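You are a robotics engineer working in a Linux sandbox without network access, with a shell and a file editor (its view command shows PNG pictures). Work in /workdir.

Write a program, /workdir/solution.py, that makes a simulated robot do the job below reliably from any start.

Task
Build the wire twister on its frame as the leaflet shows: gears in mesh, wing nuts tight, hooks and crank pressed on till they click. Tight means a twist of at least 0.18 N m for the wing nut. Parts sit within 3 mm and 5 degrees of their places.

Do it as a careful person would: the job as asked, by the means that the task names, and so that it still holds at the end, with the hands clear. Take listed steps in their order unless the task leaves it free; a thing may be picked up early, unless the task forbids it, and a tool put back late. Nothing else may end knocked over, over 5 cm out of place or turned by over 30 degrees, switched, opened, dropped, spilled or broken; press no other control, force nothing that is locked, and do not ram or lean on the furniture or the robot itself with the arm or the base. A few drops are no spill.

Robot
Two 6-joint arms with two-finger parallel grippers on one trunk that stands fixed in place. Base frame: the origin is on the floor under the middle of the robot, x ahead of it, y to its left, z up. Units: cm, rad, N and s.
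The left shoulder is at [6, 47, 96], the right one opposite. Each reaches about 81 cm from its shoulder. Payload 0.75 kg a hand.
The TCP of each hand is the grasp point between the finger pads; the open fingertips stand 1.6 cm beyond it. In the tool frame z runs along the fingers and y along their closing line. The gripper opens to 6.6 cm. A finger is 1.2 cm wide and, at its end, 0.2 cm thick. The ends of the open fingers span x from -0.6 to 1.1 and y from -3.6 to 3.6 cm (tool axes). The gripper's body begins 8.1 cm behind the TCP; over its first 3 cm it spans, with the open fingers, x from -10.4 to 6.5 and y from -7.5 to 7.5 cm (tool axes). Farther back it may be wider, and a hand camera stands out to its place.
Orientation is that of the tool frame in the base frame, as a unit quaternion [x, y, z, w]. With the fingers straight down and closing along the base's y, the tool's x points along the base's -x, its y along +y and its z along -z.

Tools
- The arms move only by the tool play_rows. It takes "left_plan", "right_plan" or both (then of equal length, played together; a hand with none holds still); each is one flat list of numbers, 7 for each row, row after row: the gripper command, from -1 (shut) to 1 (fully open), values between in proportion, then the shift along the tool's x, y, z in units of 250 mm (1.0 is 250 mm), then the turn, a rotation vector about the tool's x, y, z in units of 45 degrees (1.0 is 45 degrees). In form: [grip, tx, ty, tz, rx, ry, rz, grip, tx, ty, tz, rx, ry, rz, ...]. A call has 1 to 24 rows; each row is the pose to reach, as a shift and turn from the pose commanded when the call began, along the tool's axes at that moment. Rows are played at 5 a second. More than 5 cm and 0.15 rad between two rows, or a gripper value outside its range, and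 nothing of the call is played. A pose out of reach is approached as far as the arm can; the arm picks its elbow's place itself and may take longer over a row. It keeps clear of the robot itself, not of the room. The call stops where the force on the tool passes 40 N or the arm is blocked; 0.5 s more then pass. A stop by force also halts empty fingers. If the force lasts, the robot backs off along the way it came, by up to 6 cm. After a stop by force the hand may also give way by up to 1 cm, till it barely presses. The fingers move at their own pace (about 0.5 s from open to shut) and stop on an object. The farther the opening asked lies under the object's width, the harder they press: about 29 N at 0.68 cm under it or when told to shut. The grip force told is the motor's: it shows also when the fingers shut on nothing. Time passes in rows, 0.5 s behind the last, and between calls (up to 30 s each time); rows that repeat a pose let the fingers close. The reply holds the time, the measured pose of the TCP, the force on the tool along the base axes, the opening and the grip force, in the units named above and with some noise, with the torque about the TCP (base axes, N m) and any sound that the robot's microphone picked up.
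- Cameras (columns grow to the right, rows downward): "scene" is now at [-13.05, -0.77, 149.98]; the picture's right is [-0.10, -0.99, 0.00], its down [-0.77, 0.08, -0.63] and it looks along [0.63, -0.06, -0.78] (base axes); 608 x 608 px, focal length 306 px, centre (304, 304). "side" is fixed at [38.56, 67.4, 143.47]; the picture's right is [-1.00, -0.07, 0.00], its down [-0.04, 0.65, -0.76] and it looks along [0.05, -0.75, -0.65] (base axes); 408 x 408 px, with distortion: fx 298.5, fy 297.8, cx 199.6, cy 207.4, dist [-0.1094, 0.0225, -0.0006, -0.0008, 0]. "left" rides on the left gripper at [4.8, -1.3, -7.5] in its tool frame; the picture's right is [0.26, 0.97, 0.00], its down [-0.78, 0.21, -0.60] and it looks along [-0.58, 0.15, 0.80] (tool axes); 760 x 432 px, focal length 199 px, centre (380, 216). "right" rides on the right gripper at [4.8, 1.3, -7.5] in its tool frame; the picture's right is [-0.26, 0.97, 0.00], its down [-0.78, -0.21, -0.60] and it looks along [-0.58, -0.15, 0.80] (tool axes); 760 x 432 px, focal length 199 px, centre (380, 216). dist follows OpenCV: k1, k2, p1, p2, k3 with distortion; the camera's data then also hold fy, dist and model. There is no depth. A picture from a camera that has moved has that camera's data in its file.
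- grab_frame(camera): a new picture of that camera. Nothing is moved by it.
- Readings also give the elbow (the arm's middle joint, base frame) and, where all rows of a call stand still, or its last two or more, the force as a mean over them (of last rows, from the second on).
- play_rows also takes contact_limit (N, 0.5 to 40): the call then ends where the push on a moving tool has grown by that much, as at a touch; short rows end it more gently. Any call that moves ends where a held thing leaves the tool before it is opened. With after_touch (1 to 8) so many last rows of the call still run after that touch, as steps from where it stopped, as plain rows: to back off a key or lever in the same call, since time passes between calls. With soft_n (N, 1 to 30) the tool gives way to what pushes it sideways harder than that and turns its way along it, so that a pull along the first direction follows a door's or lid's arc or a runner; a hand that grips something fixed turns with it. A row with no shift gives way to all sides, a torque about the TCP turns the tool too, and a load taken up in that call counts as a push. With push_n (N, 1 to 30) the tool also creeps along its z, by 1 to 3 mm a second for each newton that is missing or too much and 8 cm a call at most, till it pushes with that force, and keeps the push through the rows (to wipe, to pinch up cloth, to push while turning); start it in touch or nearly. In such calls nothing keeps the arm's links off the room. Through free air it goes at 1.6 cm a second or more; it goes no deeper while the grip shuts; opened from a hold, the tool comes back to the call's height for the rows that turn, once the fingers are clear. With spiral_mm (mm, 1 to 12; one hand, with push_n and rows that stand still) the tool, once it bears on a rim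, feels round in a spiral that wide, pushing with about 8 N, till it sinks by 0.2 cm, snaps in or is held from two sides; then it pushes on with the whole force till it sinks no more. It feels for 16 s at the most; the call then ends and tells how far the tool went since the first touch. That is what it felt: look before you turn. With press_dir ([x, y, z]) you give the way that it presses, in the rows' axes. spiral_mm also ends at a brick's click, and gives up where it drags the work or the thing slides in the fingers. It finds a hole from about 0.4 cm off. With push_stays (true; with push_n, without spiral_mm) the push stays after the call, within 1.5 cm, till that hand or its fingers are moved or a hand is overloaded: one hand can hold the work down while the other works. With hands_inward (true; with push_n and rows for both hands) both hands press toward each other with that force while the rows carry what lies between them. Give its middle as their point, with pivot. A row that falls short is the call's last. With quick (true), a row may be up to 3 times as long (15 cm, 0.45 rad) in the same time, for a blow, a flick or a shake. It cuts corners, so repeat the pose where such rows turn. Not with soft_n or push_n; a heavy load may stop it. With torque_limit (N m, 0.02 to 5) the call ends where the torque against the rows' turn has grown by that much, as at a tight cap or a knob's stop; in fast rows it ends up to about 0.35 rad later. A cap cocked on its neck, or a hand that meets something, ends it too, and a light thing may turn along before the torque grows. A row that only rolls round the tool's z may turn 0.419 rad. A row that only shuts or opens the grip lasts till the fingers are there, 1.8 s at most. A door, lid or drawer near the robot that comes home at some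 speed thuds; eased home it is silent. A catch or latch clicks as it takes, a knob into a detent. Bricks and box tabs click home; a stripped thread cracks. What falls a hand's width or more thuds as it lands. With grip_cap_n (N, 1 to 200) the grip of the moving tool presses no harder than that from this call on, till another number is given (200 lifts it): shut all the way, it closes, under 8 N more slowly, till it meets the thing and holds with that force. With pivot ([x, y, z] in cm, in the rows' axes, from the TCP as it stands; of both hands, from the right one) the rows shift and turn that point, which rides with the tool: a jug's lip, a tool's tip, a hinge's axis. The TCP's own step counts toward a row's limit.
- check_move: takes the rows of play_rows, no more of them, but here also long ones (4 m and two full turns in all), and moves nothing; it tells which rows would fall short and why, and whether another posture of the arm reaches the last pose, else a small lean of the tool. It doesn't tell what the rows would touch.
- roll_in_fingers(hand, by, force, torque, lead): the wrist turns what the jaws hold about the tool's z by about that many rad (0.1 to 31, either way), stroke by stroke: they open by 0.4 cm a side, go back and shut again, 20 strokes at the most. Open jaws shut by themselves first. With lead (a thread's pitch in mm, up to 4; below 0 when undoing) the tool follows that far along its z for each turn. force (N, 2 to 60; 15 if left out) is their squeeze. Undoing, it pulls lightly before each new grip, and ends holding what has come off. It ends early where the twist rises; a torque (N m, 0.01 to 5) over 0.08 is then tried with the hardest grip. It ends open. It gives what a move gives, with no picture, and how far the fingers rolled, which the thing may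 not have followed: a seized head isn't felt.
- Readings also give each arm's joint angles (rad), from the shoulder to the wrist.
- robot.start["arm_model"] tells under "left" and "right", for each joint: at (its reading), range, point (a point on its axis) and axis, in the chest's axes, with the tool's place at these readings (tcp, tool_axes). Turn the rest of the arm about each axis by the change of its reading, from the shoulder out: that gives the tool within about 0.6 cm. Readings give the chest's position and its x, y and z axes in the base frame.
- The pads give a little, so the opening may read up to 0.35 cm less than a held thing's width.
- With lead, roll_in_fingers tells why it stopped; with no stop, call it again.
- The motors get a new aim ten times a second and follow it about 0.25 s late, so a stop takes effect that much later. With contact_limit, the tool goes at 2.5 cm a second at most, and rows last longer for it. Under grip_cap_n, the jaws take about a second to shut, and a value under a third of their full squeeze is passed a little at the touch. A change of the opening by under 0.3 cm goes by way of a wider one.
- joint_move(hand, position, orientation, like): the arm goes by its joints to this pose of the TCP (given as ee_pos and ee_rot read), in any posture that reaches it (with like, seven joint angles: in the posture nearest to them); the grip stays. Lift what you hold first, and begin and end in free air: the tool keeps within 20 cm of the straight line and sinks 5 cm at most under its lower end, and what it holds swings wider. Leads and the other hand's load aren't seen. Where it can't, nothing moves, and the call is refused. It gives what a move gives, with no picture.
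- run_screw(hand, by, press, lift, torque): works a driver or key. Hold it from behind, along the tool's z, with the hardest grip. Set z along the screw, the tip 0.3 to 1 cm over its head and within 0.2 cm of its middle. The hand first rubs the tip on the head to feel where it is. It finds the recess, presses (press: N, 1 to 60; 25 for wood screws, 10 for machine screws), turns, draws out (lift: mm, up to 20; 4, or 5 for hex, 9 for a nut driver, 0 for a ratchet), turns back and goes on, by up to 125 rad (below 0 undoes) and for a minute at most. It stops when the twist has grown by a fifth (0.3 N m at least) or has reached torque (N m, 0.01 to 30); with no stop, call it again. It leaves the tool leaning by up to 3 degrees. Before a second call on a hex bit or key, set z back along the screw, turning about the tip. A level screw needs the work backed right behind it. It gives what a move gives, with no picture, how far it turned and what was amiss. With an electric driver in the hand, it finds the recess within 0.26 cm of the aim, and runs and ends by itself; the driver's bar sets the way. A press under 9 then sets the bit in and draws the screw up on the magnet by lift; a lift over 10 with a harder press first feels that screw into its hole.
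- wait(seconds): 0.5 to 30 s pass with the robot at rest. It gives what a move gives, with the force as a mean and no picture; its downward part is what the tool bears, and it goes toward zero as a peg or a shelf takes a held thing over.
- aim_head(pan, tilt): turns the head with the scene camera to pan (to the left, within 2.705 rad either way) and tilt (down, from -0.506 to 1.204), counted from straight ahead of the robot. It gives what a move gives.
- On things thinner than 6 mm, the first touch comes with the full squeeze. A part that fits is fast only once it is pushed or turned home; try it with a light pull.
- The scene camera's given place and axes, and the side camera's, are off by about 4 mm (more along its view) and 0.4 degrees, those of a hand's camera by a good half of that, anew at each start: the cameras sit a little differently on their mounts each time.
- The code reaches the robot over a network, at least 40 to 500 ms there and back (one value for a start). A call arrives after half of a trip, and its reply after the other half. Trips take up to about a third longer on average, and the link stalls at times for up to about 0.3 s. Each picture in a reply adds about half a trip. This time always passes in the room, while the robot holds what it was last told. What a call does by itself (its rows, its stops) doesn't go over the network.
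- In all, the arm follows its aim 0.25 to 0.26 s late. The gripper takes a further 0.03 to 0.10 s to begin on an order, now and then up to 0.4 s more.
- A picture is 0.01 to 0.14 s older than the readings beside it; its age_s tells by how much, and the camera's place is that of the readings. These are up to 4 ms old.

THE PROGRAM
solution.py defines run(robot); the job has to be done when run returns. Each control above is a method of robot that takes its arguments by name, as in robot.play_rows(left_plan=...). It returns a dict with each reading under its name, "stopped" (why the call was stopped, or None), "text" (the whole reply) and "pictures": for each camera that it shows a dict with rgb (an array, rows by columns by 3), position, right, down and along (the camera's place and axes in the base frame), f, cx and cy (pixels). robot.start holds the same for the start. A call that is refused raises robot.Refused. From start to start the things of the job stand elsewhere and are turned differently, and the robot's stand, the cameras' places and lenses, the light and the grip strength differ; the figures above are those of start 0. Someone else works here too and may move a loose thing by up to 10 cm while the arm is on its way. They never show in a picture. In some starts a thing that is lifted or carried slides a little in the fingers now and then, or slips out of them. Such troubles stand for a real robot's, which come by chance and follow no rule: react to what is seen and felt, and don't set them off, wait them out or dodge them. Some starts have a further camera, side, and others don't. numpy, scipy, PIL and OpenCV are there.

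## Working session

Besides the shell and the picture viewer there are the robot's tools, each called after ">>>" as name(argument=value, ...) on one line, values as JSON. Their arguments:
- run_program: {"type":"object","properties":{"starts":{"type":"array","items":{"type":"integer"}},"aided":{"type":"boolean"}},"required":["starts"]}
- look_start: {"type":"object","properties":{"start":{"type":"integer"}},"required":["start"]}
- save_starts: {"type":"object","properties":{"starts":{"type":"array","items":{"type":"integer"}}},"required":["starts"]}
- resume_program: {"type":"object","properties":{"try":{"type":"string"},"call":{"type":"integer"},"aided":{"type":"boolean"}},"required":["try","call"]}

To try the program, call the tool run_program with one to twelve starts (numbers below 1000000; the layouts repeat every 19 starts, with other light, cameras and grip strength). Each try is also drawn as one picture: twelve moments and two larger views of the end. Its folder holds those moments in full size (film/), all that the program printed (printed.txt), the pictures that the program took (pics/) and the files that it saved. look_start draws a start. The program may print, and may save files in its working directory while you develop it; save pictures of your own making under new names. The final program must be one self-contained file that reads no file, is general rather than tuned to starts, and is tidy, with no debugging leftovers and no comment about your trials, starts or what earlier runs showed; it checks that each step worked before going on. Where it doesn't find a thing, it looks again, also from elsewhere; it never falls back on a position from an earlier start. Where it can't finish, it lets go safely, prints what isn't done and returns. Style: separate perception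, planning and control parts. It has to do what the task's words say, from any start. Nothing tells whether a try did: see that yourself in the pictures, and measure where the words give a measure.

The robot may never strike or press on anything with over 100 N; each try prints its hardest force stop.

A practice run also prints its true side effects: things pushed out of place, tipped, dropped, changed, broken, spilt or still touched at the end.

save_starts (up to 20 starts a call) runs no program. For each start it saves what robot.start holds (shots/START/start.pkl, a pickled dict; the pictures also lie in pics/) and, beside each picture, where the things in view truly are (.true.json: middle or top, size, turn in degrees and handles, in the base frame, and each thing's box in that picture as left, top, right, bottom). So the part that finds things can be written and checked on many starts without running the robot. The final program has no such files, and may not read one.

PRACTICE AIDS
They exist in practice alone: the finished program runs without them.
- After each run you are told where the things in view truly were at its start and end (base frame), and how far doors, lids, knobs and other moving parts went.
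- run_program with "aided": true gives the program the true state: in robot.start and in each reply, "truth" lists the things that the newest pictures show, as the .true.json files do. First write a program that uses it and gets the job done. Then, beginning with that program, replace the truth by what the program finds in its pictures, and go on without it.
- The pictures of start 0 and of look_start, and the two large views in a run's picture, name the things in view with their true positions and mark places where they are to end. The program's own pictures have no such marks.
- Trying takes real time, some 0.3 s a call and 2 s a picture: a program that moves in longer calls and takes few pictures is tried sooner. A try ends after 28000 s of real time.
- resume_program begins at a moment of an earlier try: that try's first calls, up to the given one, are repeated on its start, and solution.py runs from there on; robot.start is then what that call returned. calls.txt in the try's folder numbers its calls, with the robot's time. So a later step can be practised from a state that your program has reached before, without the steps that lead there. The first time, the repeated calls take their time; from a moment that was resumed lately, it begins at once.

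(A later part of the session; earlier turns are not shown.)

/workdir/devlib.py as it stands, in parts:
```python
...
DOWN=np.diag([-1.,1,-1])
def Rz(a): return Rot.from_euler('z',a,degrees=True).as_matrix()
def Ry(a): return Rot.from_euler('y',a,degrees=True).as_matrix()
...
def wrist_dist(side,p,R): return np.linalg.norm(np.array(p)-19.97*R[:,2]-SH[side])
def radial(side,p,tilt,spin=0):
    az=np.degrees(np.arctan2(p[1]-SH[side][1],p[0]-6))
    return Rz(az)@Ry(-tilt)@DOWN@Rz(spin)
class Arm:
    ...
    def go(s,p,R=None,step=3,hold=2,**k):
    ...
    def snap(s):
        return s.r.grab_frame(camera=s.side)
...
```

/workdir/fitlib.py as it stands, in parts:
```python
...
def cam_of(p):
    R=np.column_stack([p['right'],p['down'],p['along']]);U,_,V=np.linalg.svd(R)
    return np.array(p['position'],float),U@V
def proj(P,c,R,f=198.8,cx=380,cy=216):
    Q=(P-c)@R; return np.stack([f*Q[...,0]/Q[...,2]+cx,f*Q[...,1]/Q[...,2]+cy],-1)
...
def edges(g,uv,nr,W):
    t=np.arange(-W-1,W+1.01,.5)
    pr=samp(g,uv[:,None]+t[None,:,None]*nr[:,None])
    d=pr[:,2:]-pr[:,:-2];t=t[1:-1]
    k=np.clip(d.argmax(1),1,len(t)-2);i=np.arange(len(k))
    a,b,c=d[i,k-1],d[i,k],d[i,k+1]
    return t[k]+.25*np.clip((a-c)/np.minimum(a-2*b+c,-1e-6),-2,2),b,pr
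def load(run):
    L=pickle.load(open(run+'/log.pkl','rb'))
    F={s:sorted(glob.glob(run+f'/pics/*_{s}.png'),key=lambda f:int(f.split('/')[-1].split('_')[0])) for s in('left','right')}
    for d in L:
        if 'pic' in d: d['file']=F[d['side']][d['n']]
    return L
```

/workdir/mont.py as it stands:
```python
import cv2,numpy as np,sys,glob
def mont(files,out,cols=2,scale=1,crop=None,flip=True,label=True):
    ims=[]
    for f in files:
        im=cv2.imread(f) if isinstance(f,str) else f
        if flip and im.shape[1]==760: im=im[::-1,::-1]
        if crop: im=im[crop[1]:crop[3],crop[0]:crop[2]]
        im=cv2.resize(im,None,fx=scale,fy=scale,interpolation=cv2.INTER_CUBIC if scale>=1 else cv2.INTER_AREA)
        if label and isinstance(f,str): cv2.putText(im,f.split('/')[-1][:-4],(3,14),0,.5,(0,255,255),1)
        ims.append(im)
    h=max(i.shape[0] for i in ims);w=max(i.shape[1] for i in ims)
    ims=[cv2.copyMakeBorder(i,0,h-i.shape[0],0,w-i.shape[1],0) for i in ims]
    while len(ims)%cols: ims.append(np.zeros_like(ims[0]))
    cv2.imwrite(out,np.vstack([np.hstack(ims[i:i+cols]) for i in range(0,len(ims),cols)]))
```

```bash
cd /workdir
cat > prog.py <<'E'
LOG=[]
def rec(A,tag,O=None):
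    d={k:v for k,v in (O or A).last.items() if k not in('pictures','text')}
    d.update(side=A.side,tag=tag,cp=A.p.copy(),cR=A.R.copy())
    g=A.snap();p=g['pictures'][A.side]
    d['pic']={k:v for k,v in p.items() if k!='rgb'}
    d['n']=sum(1 for x in LOG if 'pic' in x and x['side']==A.side)+1
    LOG.append(d)
def run(robot):
    try: main(robot)
    finally: pickle.dump(LOG,open("log.pkl","wb"))
def view(A,t,az,tilt,dist=11,lift=0,tag='v'):
    R=Rz(az)@Ry(-tilt)@DOWN
    cam=np.array([4.735,1.27 if A.side=='right' else -1.27,-7.41])
    ray=np.array([-.3,-.14 if A.side=='right' else .14,.94]);ray/=np.linalg.norm(ray)
    p=np.array(t)-R@(cam+ray*dist)+[0,0,lift]
    if wrist_dist(A.side,p,R)>60: print('skip',tag,az,tilt);return
    A.go(p,R);rec(A,tag)
def main(robot):
    Arm.show=lambda s:None
    L=Arm(robot,'left');R=Arm(robot,'right')
    L.go([35,35,100],DOWN);R.go([35,-35,100],DOWN)
    for A,sg in((R,-1),(L,1)):
        A.go([45,sg*20,95],radial(A.side,[45,sg*20],15))
        A.go([50,sg*6,88],radial(A.side,[50,sg*6],20))
        for op in (1,.5,0,-.5,-1):
            A.g=op;A.go(A.p,hold=4);rec(A,'op')
        for p,az,t,sp in (([52,sg*1,85],0,25,0),([52,sg*1,85],25,35,0),([52,sg*1,85],-25,35,0),([50,sg*0,86],0,15,30),([50,sg*0,86],0,15,-30),([56,sg*3,83],0,45,0)):
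            Rm=Rz(az)@radial(A.side,p,t,sp)
            if wrist_dist(A.side,p,Rm)<60: A.go(p,Rm);rec(A,'cal')
        A.go([42,sg*15,92],radial(A.side,[42,sg*15],10))
    # hands photograph each other
    L.g=0
    for pR,spin in (([42,-8,92],0),([42,-8,92],45),([42,-8,92],90),([42,-8,92],-60)):
        L.go([46,4,88],radial('left',[46,4],0,spin))
        R.go([42,-6,91],radial('right',[42,-6],50));rec(R,'hand')
    L.go([42,20,95],radial('left',[42,20],10));L.g=-1
    R.go([42,-15,95],radial('right',[42,-15],10))
    for t,tag in(([42.2,-22.3,75],'nut'),([47.6,-40.6,76],'hook'),([49.3,-31.3,75.5],'crank'),([57.2,-22.3,77.5],'small'),([67.5,-27,77.5],'large')):
        az0=np.degrees(np.arctan2(t[1]+47,t[0]-6))
        for az,tilt in((0,5 if tag!='large' else 20),(45,40),(-45,40)):
            view(R,t,az0+az,tilt,15.5,tag=tag)
        R.go(R.p+[0,0,5])
    R.go([35,-35,100],DOWN)
    for t,tag in(([37.1,5.5,76],'bush'),([51.8,22.5,75],'sleeve'),([62.8,15.4,75],'cover')):
        az0=np.degrees(np.arctan2(t[1]-47,t[0]-6))
        for az,tilt in((0,5 if tag!='cover' else 10),(45,40),(-45,40)):
            view(L,t,az0+az,tilt,15 if tag!='cover' else 16,tag=tag)
        L.go(L.p+[0,0,5])
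E
cat devlib.py prog.py > solution.py
```

```text
(no output)
```

>>> run_program(starts=[0])

```text
start 0: the program ran to its end; ended at 174 s after 121 calls; force stops 0; side effects: none; picture: runs/009_start0/film.png
truly, at the start (base frame, cm): flanged bush middle [35.6, 25.4, 75.5], turned -86.0 degrees; flanged bush middle [36.0, 20.4, 75.5], turned -86.0 degrees; flanged bush middle [36.4, 15.5, 75.5], turned -86.0 degrees; flanged bush middle [36.7, 10.5, 75.5], turned -86.0 degrees; flanged bush middle [37.1, 5.5, 75.5], turned -86.0 degrees; large gear middle [67.1, -22.8, 76.6], turned -85.0 degrees; small gear middle [57.2, -22.3, 77.0], turned -85.0 degrees; small gear middle [61.1, -27.8, 77.0], turned -85.0 degrees; small gear middle [58.2, -33.8, 77.0], turned -85.0 degrees; crank gear middle [67.8, -31.6, 77.0], turned -85.0 degrees; spacer sleeve middle [46.9, 29.6, 75.1], turned -109.0 degrees; spacer sleeve middle [51.8, 22.5, 75.1], turned -58.0 degrees; gear cover middle [62.8, 15.4, 75.2], turned -93.0 degrees; wing nut middle [42.2, -22.3, 75.0], turned -79.0 degrees; wing nut middle [46.2, -18.9, 75.0], turned -93.0 degrees; wire hook middle [47.6, -40.6, 76.1], turned -94.0 degrees
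truly, at the end (base frame, cm): flanged bush middle [35.6, 25.4, 75.5], turned -86.0 degrees; flanged bush middle [36.0, 20.4, 75.5], turned -86.0 degrees; flanged bush middle [36.4, 15.5, 75.5], turned -86.0 degrees; flanged bush middle [36.7, 10.5, 75.5], turned -86.0 degrees; flanged bush middle [37.1, 5.5, 75.5], turned -86.0 degrees; large gear middle [67.1, -22.8, 76.6], turned -85.0 degrees; small gear middle [57.2, -22.3, 77.0], turned -85.0 degrees; small gear middle [61.1, -27.8, 77.0], turned -85.0 degrees; small gear middle [58.2, -33.8, 77.0], turned -85.0 degrees; crank gear middle [67.8, -31.6, 77.0], turned -85.0 degrees; spacer sleeve middle [46.9, 29.6, 75.1], turned -109.0 degrees; spacer sleeve middle [51.8, 22.5, 75.1], turned -58.0 degrees; gear cover middle [62.8, 15.4, 75.2], turned -93.0 degrees; wing nut middle [42.2, -22.3, 75.0], turned -79.0 degrees; wing nut middle [46.2, -18.9, 75.0], turned -93.0 degrees; wire hook middle [47.6, -40.6, 76.1], turned -94.0 degrees
skip cover -29.088851422860504 10
```

```bash
cd /workdir && python3 -c "
from fitlib import *
from mont import *
L=load('runs/009_start0')
for i,d in enumerate(L): print(i,d['tag'],d['file'][-13:],d[d['side']+'_opening'],end='; ')
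mont([d['file'] for d in L if d['tag']=='hand']+[L[0]['file'],L[3]['file']],'v/a.png',2,scale=1.6,crop=(130,100,630,432))
"
```

```text
0 op 008_right.png 6.6; 1 op 010_right.png 4.98; 2 op 012_right.png 3.3; 3 op 015_right.png 1.61; 4 op 017_right.png 0.03; 5 cal 019_right.png 0.03; 6 cal 022_right.png 0.03; 7 cal 024_right.png 0.03; 8 cal 026_right.png 0.03; 9 cal 029_right.png 0.03; 10 cal 031_right.png 0.03; 11 op /038_left.png 6.59; 12 op /040_left.png 4.98; 13 op /042_left.png 3.3; 14 op /045_left.png 1.72; 15 op /047_left.png 0.02; 16 cal /049_left.png 0.02; 17 cal /052_left.png 0.02; 18 cal /054_left.png 0.02; 19 cal /056_left.png 0.02; 20 cal /059_left.png 0.02; 21 cal /061_left.png 0.02; 22 hand 066_right.png 0.03; 23 hand 070_right.png 0.03; 24 hand 074_right.png 0.03; 25 hand 078_right.png 0.03; 26 nut 083_right.png 0.03; 27 nut 085_right.png 0.03; 28 nut 088_right.png 0.03; 29 hook 091_right.png 0.03; 30 hook 094_right.png 0.03; 31 hook 096_right.png 0.03; 32 crank 100_right.png 0.03; 33 crank 102_right.png 0.03; 34 crank 104_right.png 0.03; 35 small 108_right.png 0.03; 36 small 110_right.png 0.03; 37 small 113_right.png 0.03; 38 large 116_right.png 0.03; 39 large 118_right.png 0.03; 40 large 121_right.png 0.03; 41 bush /126_left.png 0.0; 42 bush /128_left.png 0.0; 43 bush /130_left.png 0.0; 44 sleeve /134_left.png 0.0; 45 sleeve /136_left.png 0.0; 46 sleeve /138_left.png 0.0; 47 cover /142_left.png 0.0; 48 cover /144_left.png 0.0; 
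```

View /workdir/v/a.png

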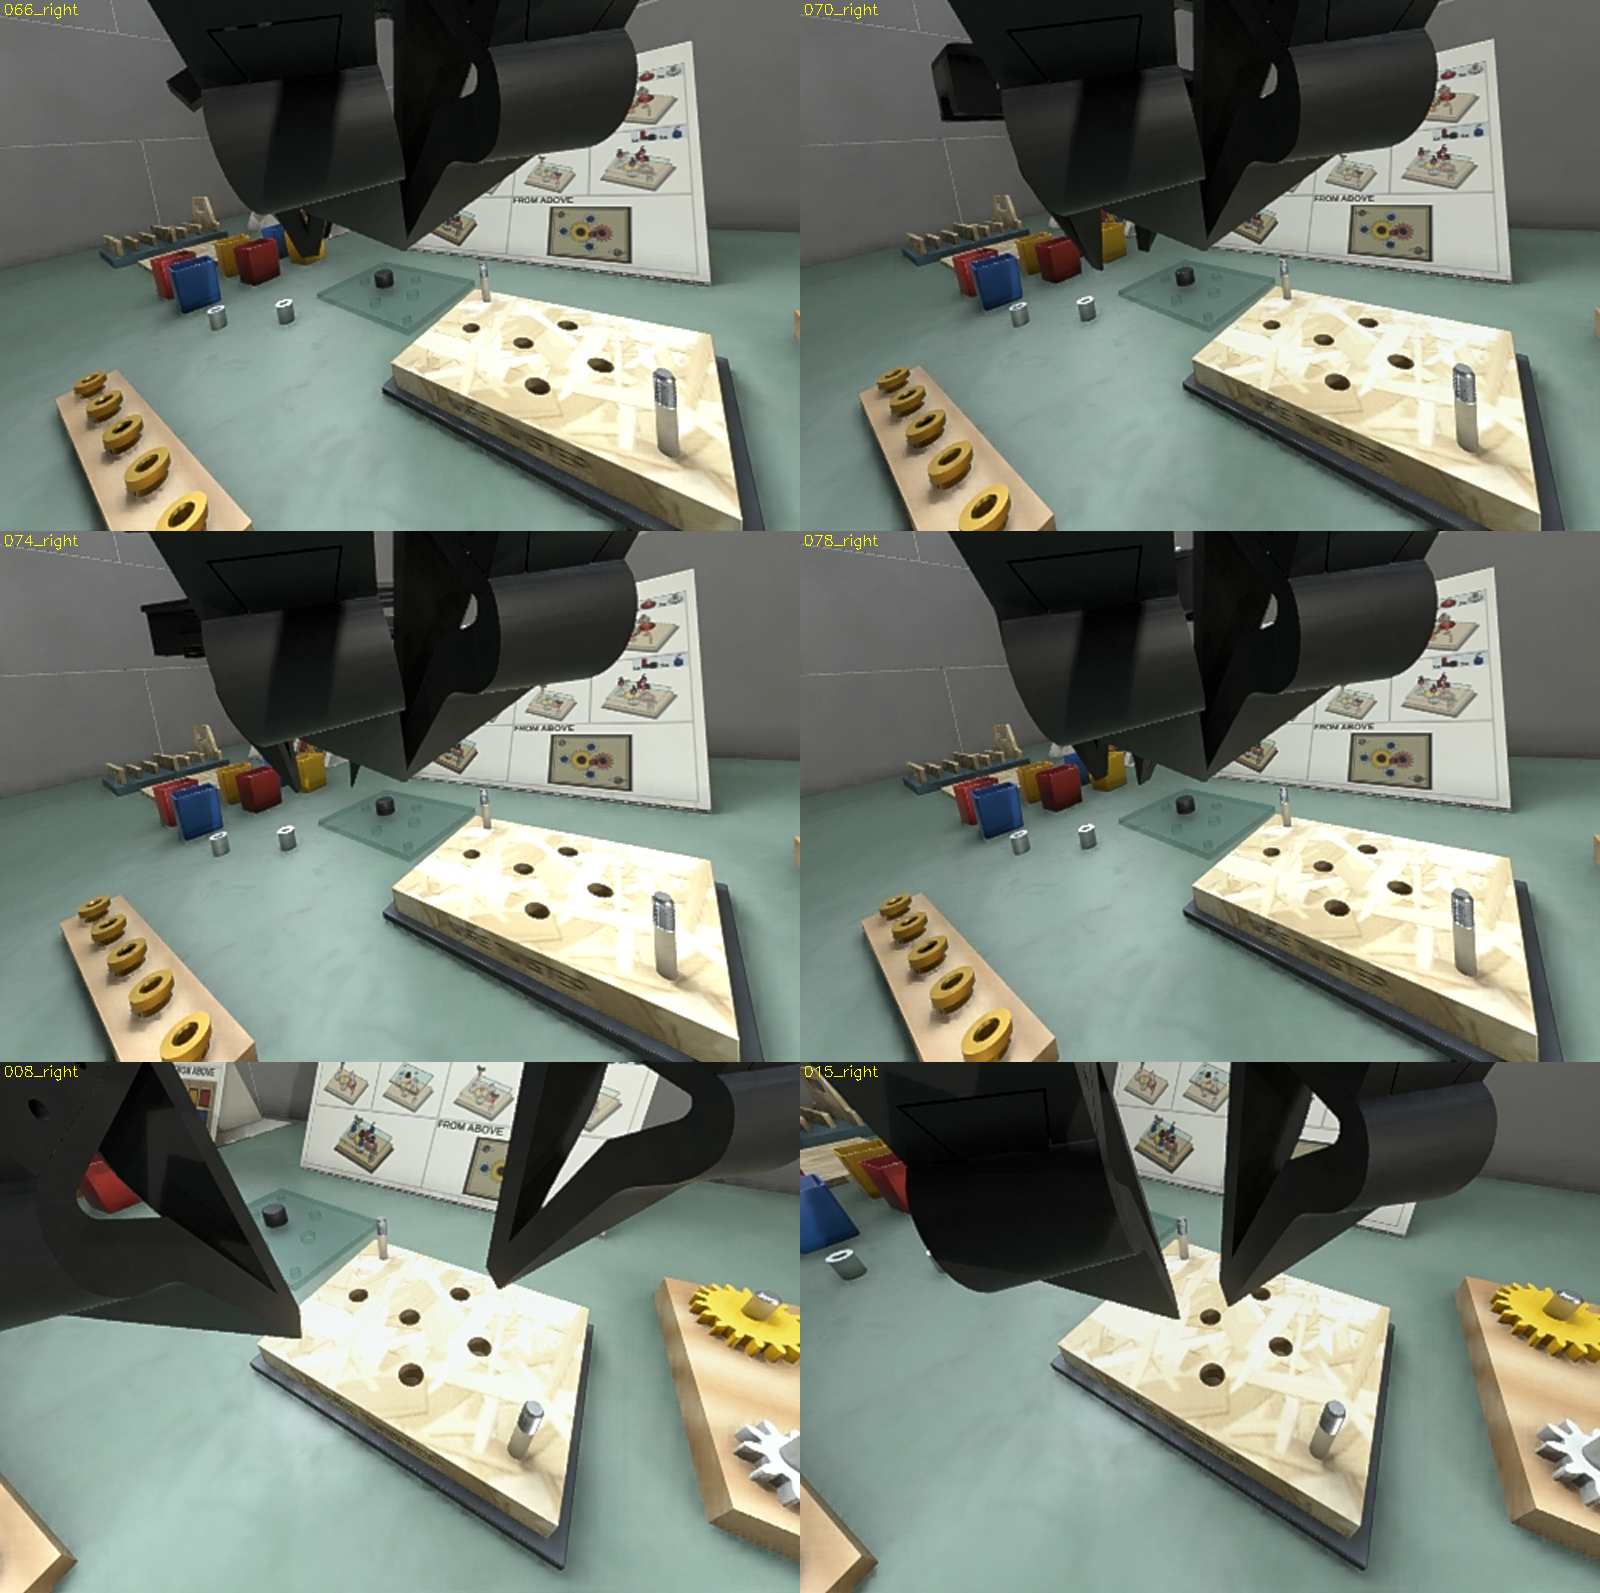

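```bash
cd /workdir && cat >> mont.py <<'E'
def zoom(f,box,s,gamma=1,flip=False,grid=20):
    im=cv2.imread(f) if isinstance(f,str) else f
    x0,y0,x1,y1=[int(b) for b in box]
    im=cv2.copyMakeBorder(im,200,200,200,200,0)[y0+200:y1+200,x0+200:x1+200]
    im=(255*(im/255.)**gamma).astype('u1')
    im=cv2.resize(im,None,fx=s,fy=s,interpolation=cv2.INTER_CUBIC)
    if grid:
      for x in range(-(-x0//grid)*grid,x1,grid):
        cv2.line(im,((x-x0)*s,0),((x-x0)*s,6),(0,255,255),1);cv2.putText(im,str(x),((x-x0)*s+2,16),0,.35,(0,255,255),1)
        for y in range(-(-y0//grid)*grid,y1,grid): cv2.circle(im,((x-x0)*s,(y-y0)*s),1,(0,0,255),-1)
      for y in range(-(-y0//grid)*grid,y1,grid): cv2.putText(im,str(y),(1,(y-y0)*s+4),0,.35,(0,255,255),1)
    return im
E
python3 -c "
from fitlib import *
from mont import *
L=load('runs/009_start0')
mont([zoom(L[i]['file'],(100,120,760,400),2,.5,grid=40) for i in (0,2,3)],'v/a.png',1)
"
```

```text
(no output)
```

View /workdir/v/a.png

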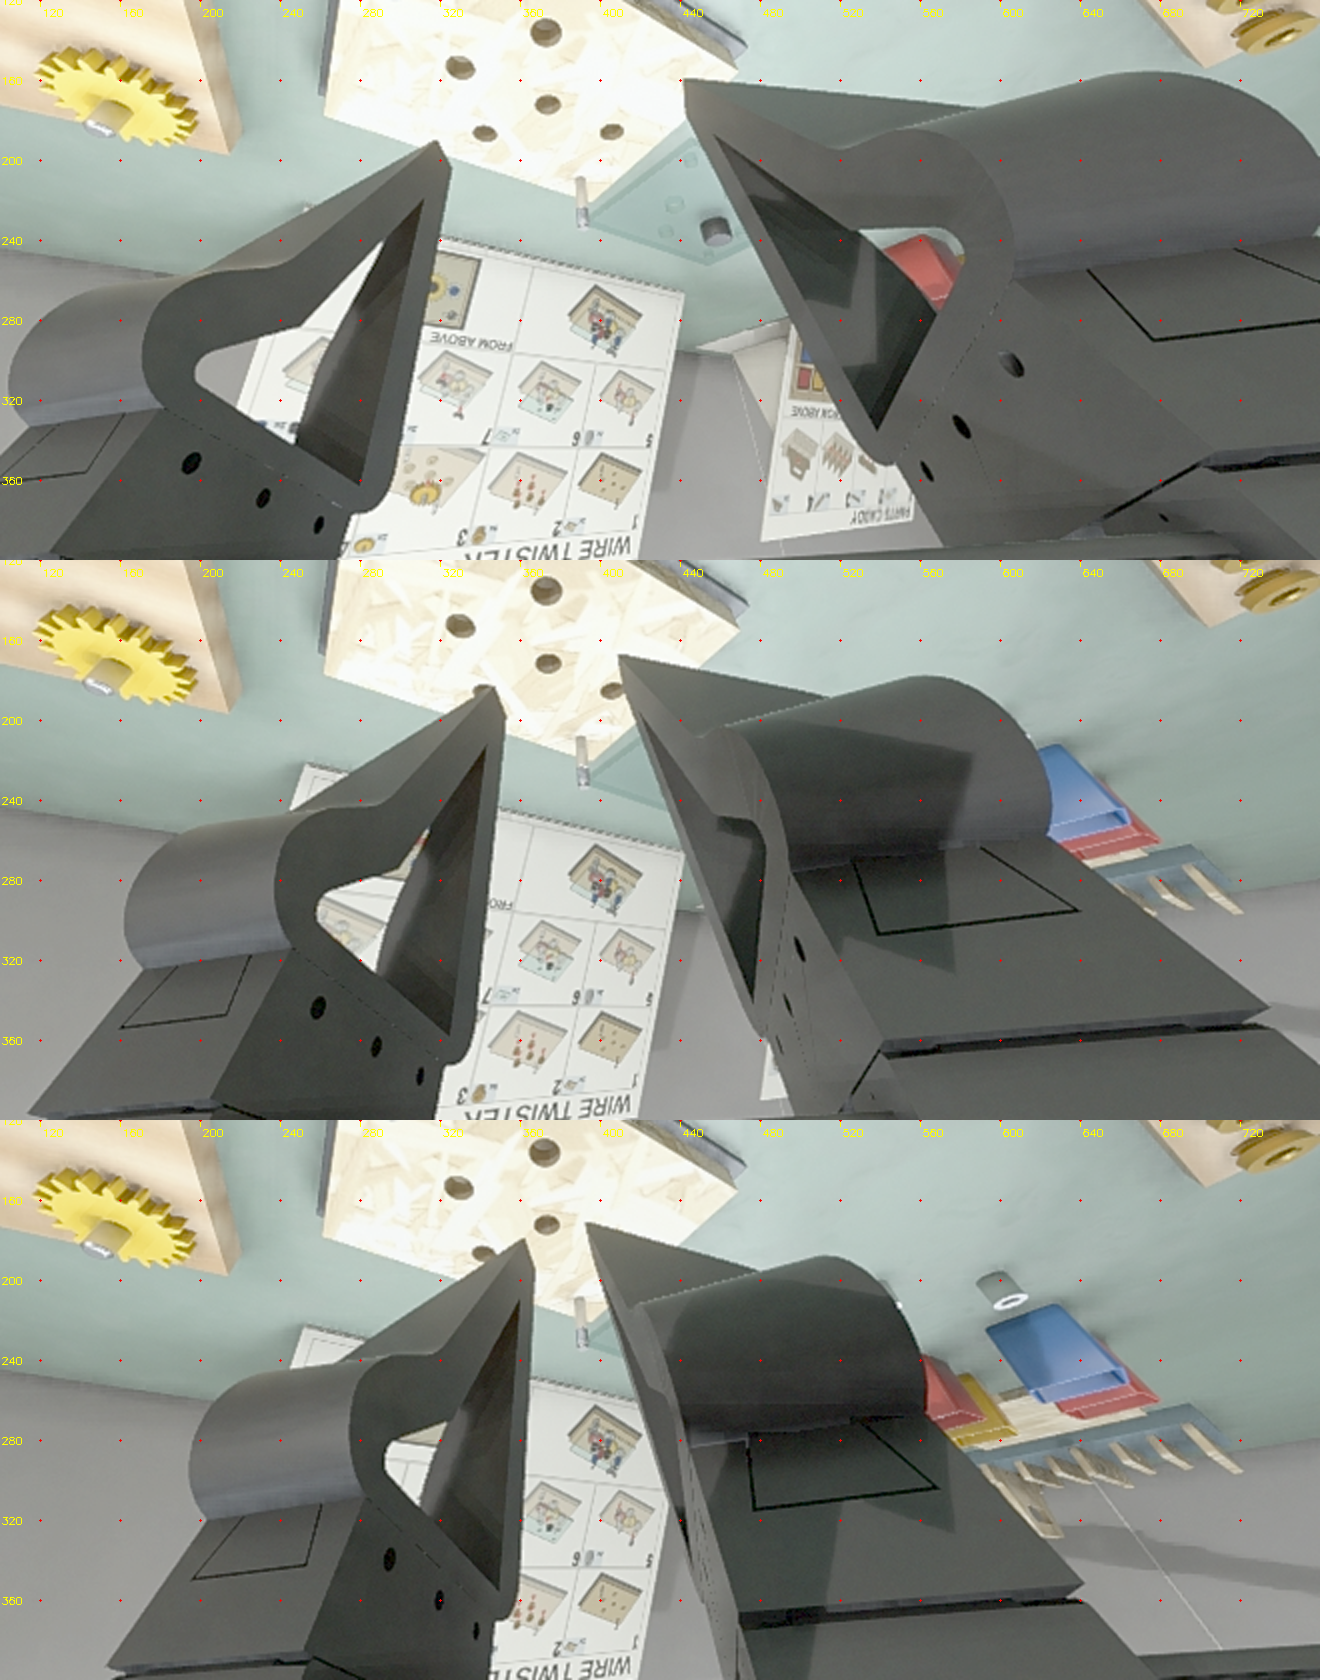

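```bash
cd /workdir && cat > /tmp/fi.py <<'E'
import sys;sys.path.insert(0,'/workdir')
from fitlib import *
mc=np.array([4.735,1.27,-7.41]);mR=np.array([[-0.2568,0.9665,0],[-0.775,-0.2057,-0.5978],[-0.5777,-0.1535,0.8016]]).T
W=[6.6,3.3,1.61]
F={'A':{1:[(442.3,160.5),(409.5,167),(393,171)],-1:[(318,190),(347,183.5),(363,179.5)]},
'B':{1:[(443,180),None,None],-1:[(325,204),(352.5,198),(367.5,194)]},
'Cfar':{1:[(538,349),(480,356),None],-1:[(294,365),(332,366),(360,364)]},
'Djun':{1:[(607,259),(495,277),(444,283)],-1:[(181,323),(245,314),(279,309)]},
'Eout':{1:[None,(624,258),(559,268)],-1:[(112,331),(172,324),(204,319)]},
'hole1':{1:[(606,302),(499.5,314),None],-1:[(196,351),(259,344),(295,339.5)]},
'neck':{1:[(520,194),(452,207),None],-1:[(238,253),(290,244),(318,237)]},
'bulgetop':{1:[(552,185),(462,203),(420,212)],-1:[(205,255),(268,244),(300,237)]},
'bulgetopout':{1:[(672,155.5),(560,178),(508,188.5)],-1:[(150,263),(203,251),(232,245)]},
'backin':{1:[(700,352),(541,361),(469,366)],-1:[None,(206,389),(255,387)]},
'backout':{1:[None,(734,344),(641,352)],-1:[None,(114,396),(153,393)]},
'winA':{1:[(458,187),(422,200),None],-1:[(311,219),(343,214),(360,210)]},
}
def res(P,o,dc=np.zeros(3)):
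    return np.concatenate([proj(P*[1,s,1]+[0,s*w/2,0],mc+dc,mR)-uv for s in o for w,uv in zip(W,o[s]) if uv])
for k,o in F.items():
    s=least_squares(lambda P:res(P,o),[0,0,0]);print(k,s.x,np.abs(s.fun).max().round(1))
ks=['A','B','Djun','Eout','hole1','backin','backout']
s=least_squares(lambda x:np.concatenate([res(x[1+3*i:4+3*i],F[k],np.array([0,x[0],0])) for i,k in enumerate(ks)]),np.zeros(22),loss='soft_l1')
dy=s.x[0];print('dy',dy)
for k,o in F.items():
    s=least_squares(lambda P:res(P,o,np.array([0,dy,0])),[0,0,0]);print(k,s.x,np.abs(s.fun).max().round(1))
E
python3 /tmp/fi.py
```

```text
A [0.46 0.01 2.05] 0.9
B [-0.33 -0.09  1.71] 2.5
Cfar [-3.11  0.83 -4.93] 5.6
Djun [ 1.55  0.77 -5.35] 3.5
Eout [ 1.61  2.54 -5.39] 2.7
hole1 [ 0.85  0.75 -5.65] 0.9
neck [ 1.54  0.6  -3.32] 1.9
bulgetop [ 2.14  0.66 -3.97] 4.1
bulgetopout [ 2.27  2.46 -3.97] 9.0
backin [ 1.43  0.78 -6.52] 4.2
backout [ 1.55  2.61 -6.54] 1.0
winA [-0.21  0.21  0.24] 3.3
dy 0.022935653678097273
A [0.42 0.03 2.16] 1.0
B [-0.38 -0.07  1.81] 2.4
Cfar [-3.21  0.87 -4.9 ] 5.6
Djun [ 1.51  0.8  -5.33] 2.3
Eout [ 1.57  2.59 -5.36] 2.7
hole1 [ 0.8   0.79 -5.62] 0.6
neck [ 1.5   0.64 -3.26] 2.3
bulgetop [ 2.12  0.69 -3.93] 5.0
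bulgetopout [ 2.25  2.51 -3.94] 10.2
backin [ 1.4   0.81 -6.52] 3.7
backout [ 1.5   2.67 -6.53] 1.1
winA [-0.27  0.23  0.33] 3.3
```

```bash
cd /workdir
python3 -c "
from fitlib import *
from mont import *
L=load('runs/009_start0')
T={'nut':[42.2,-22.3,75],'hook':[47.6,-40.6,76],'crank':[49.3,-31.3,75.5],'small':[57.2,-22.3,77.5],'large':[67.5,-27,77.5],'bush':[37.1,5.5,76],'sleeve':[51.8,22.5,75],'cover':[62.8,15.4,75]}
ims=[]
for d in L[26:47]:
    u,v=proj(np.array(T[d['tag']]),*cam_of(d['pic']))
    ims.append(zoom(d['file'],(u-50,v-50,u+50,v+50),3,grid=0)[::-1,::-1])
mont(ims,'v/a.png',6)
"
```

```text
Traceback (most recent call last):
  File "<string>", line 9, in <module>
    ims.append(zoom(d['file'],(u-50,v-50,u+50,v+50),3,grid=0)[::-1,::-1])
               ~~~~^^^^^^^^^^^^^^^^^^^^^^^^^^^^^^^^^^^^^^^^^^
  File "/workdir/mont.py", line 20, in zoom
    im=cv2.resize(im,None,fx=s,fy=s,interpolation=cv2.INTER_CUBIC)
cv2.error: OpenCV(4.12.0) /io/opencv/modules/imgproc/src/resize.cpp:4208: error: (-215:Assertion failed) !ssize.empty() in function 'resize'
```

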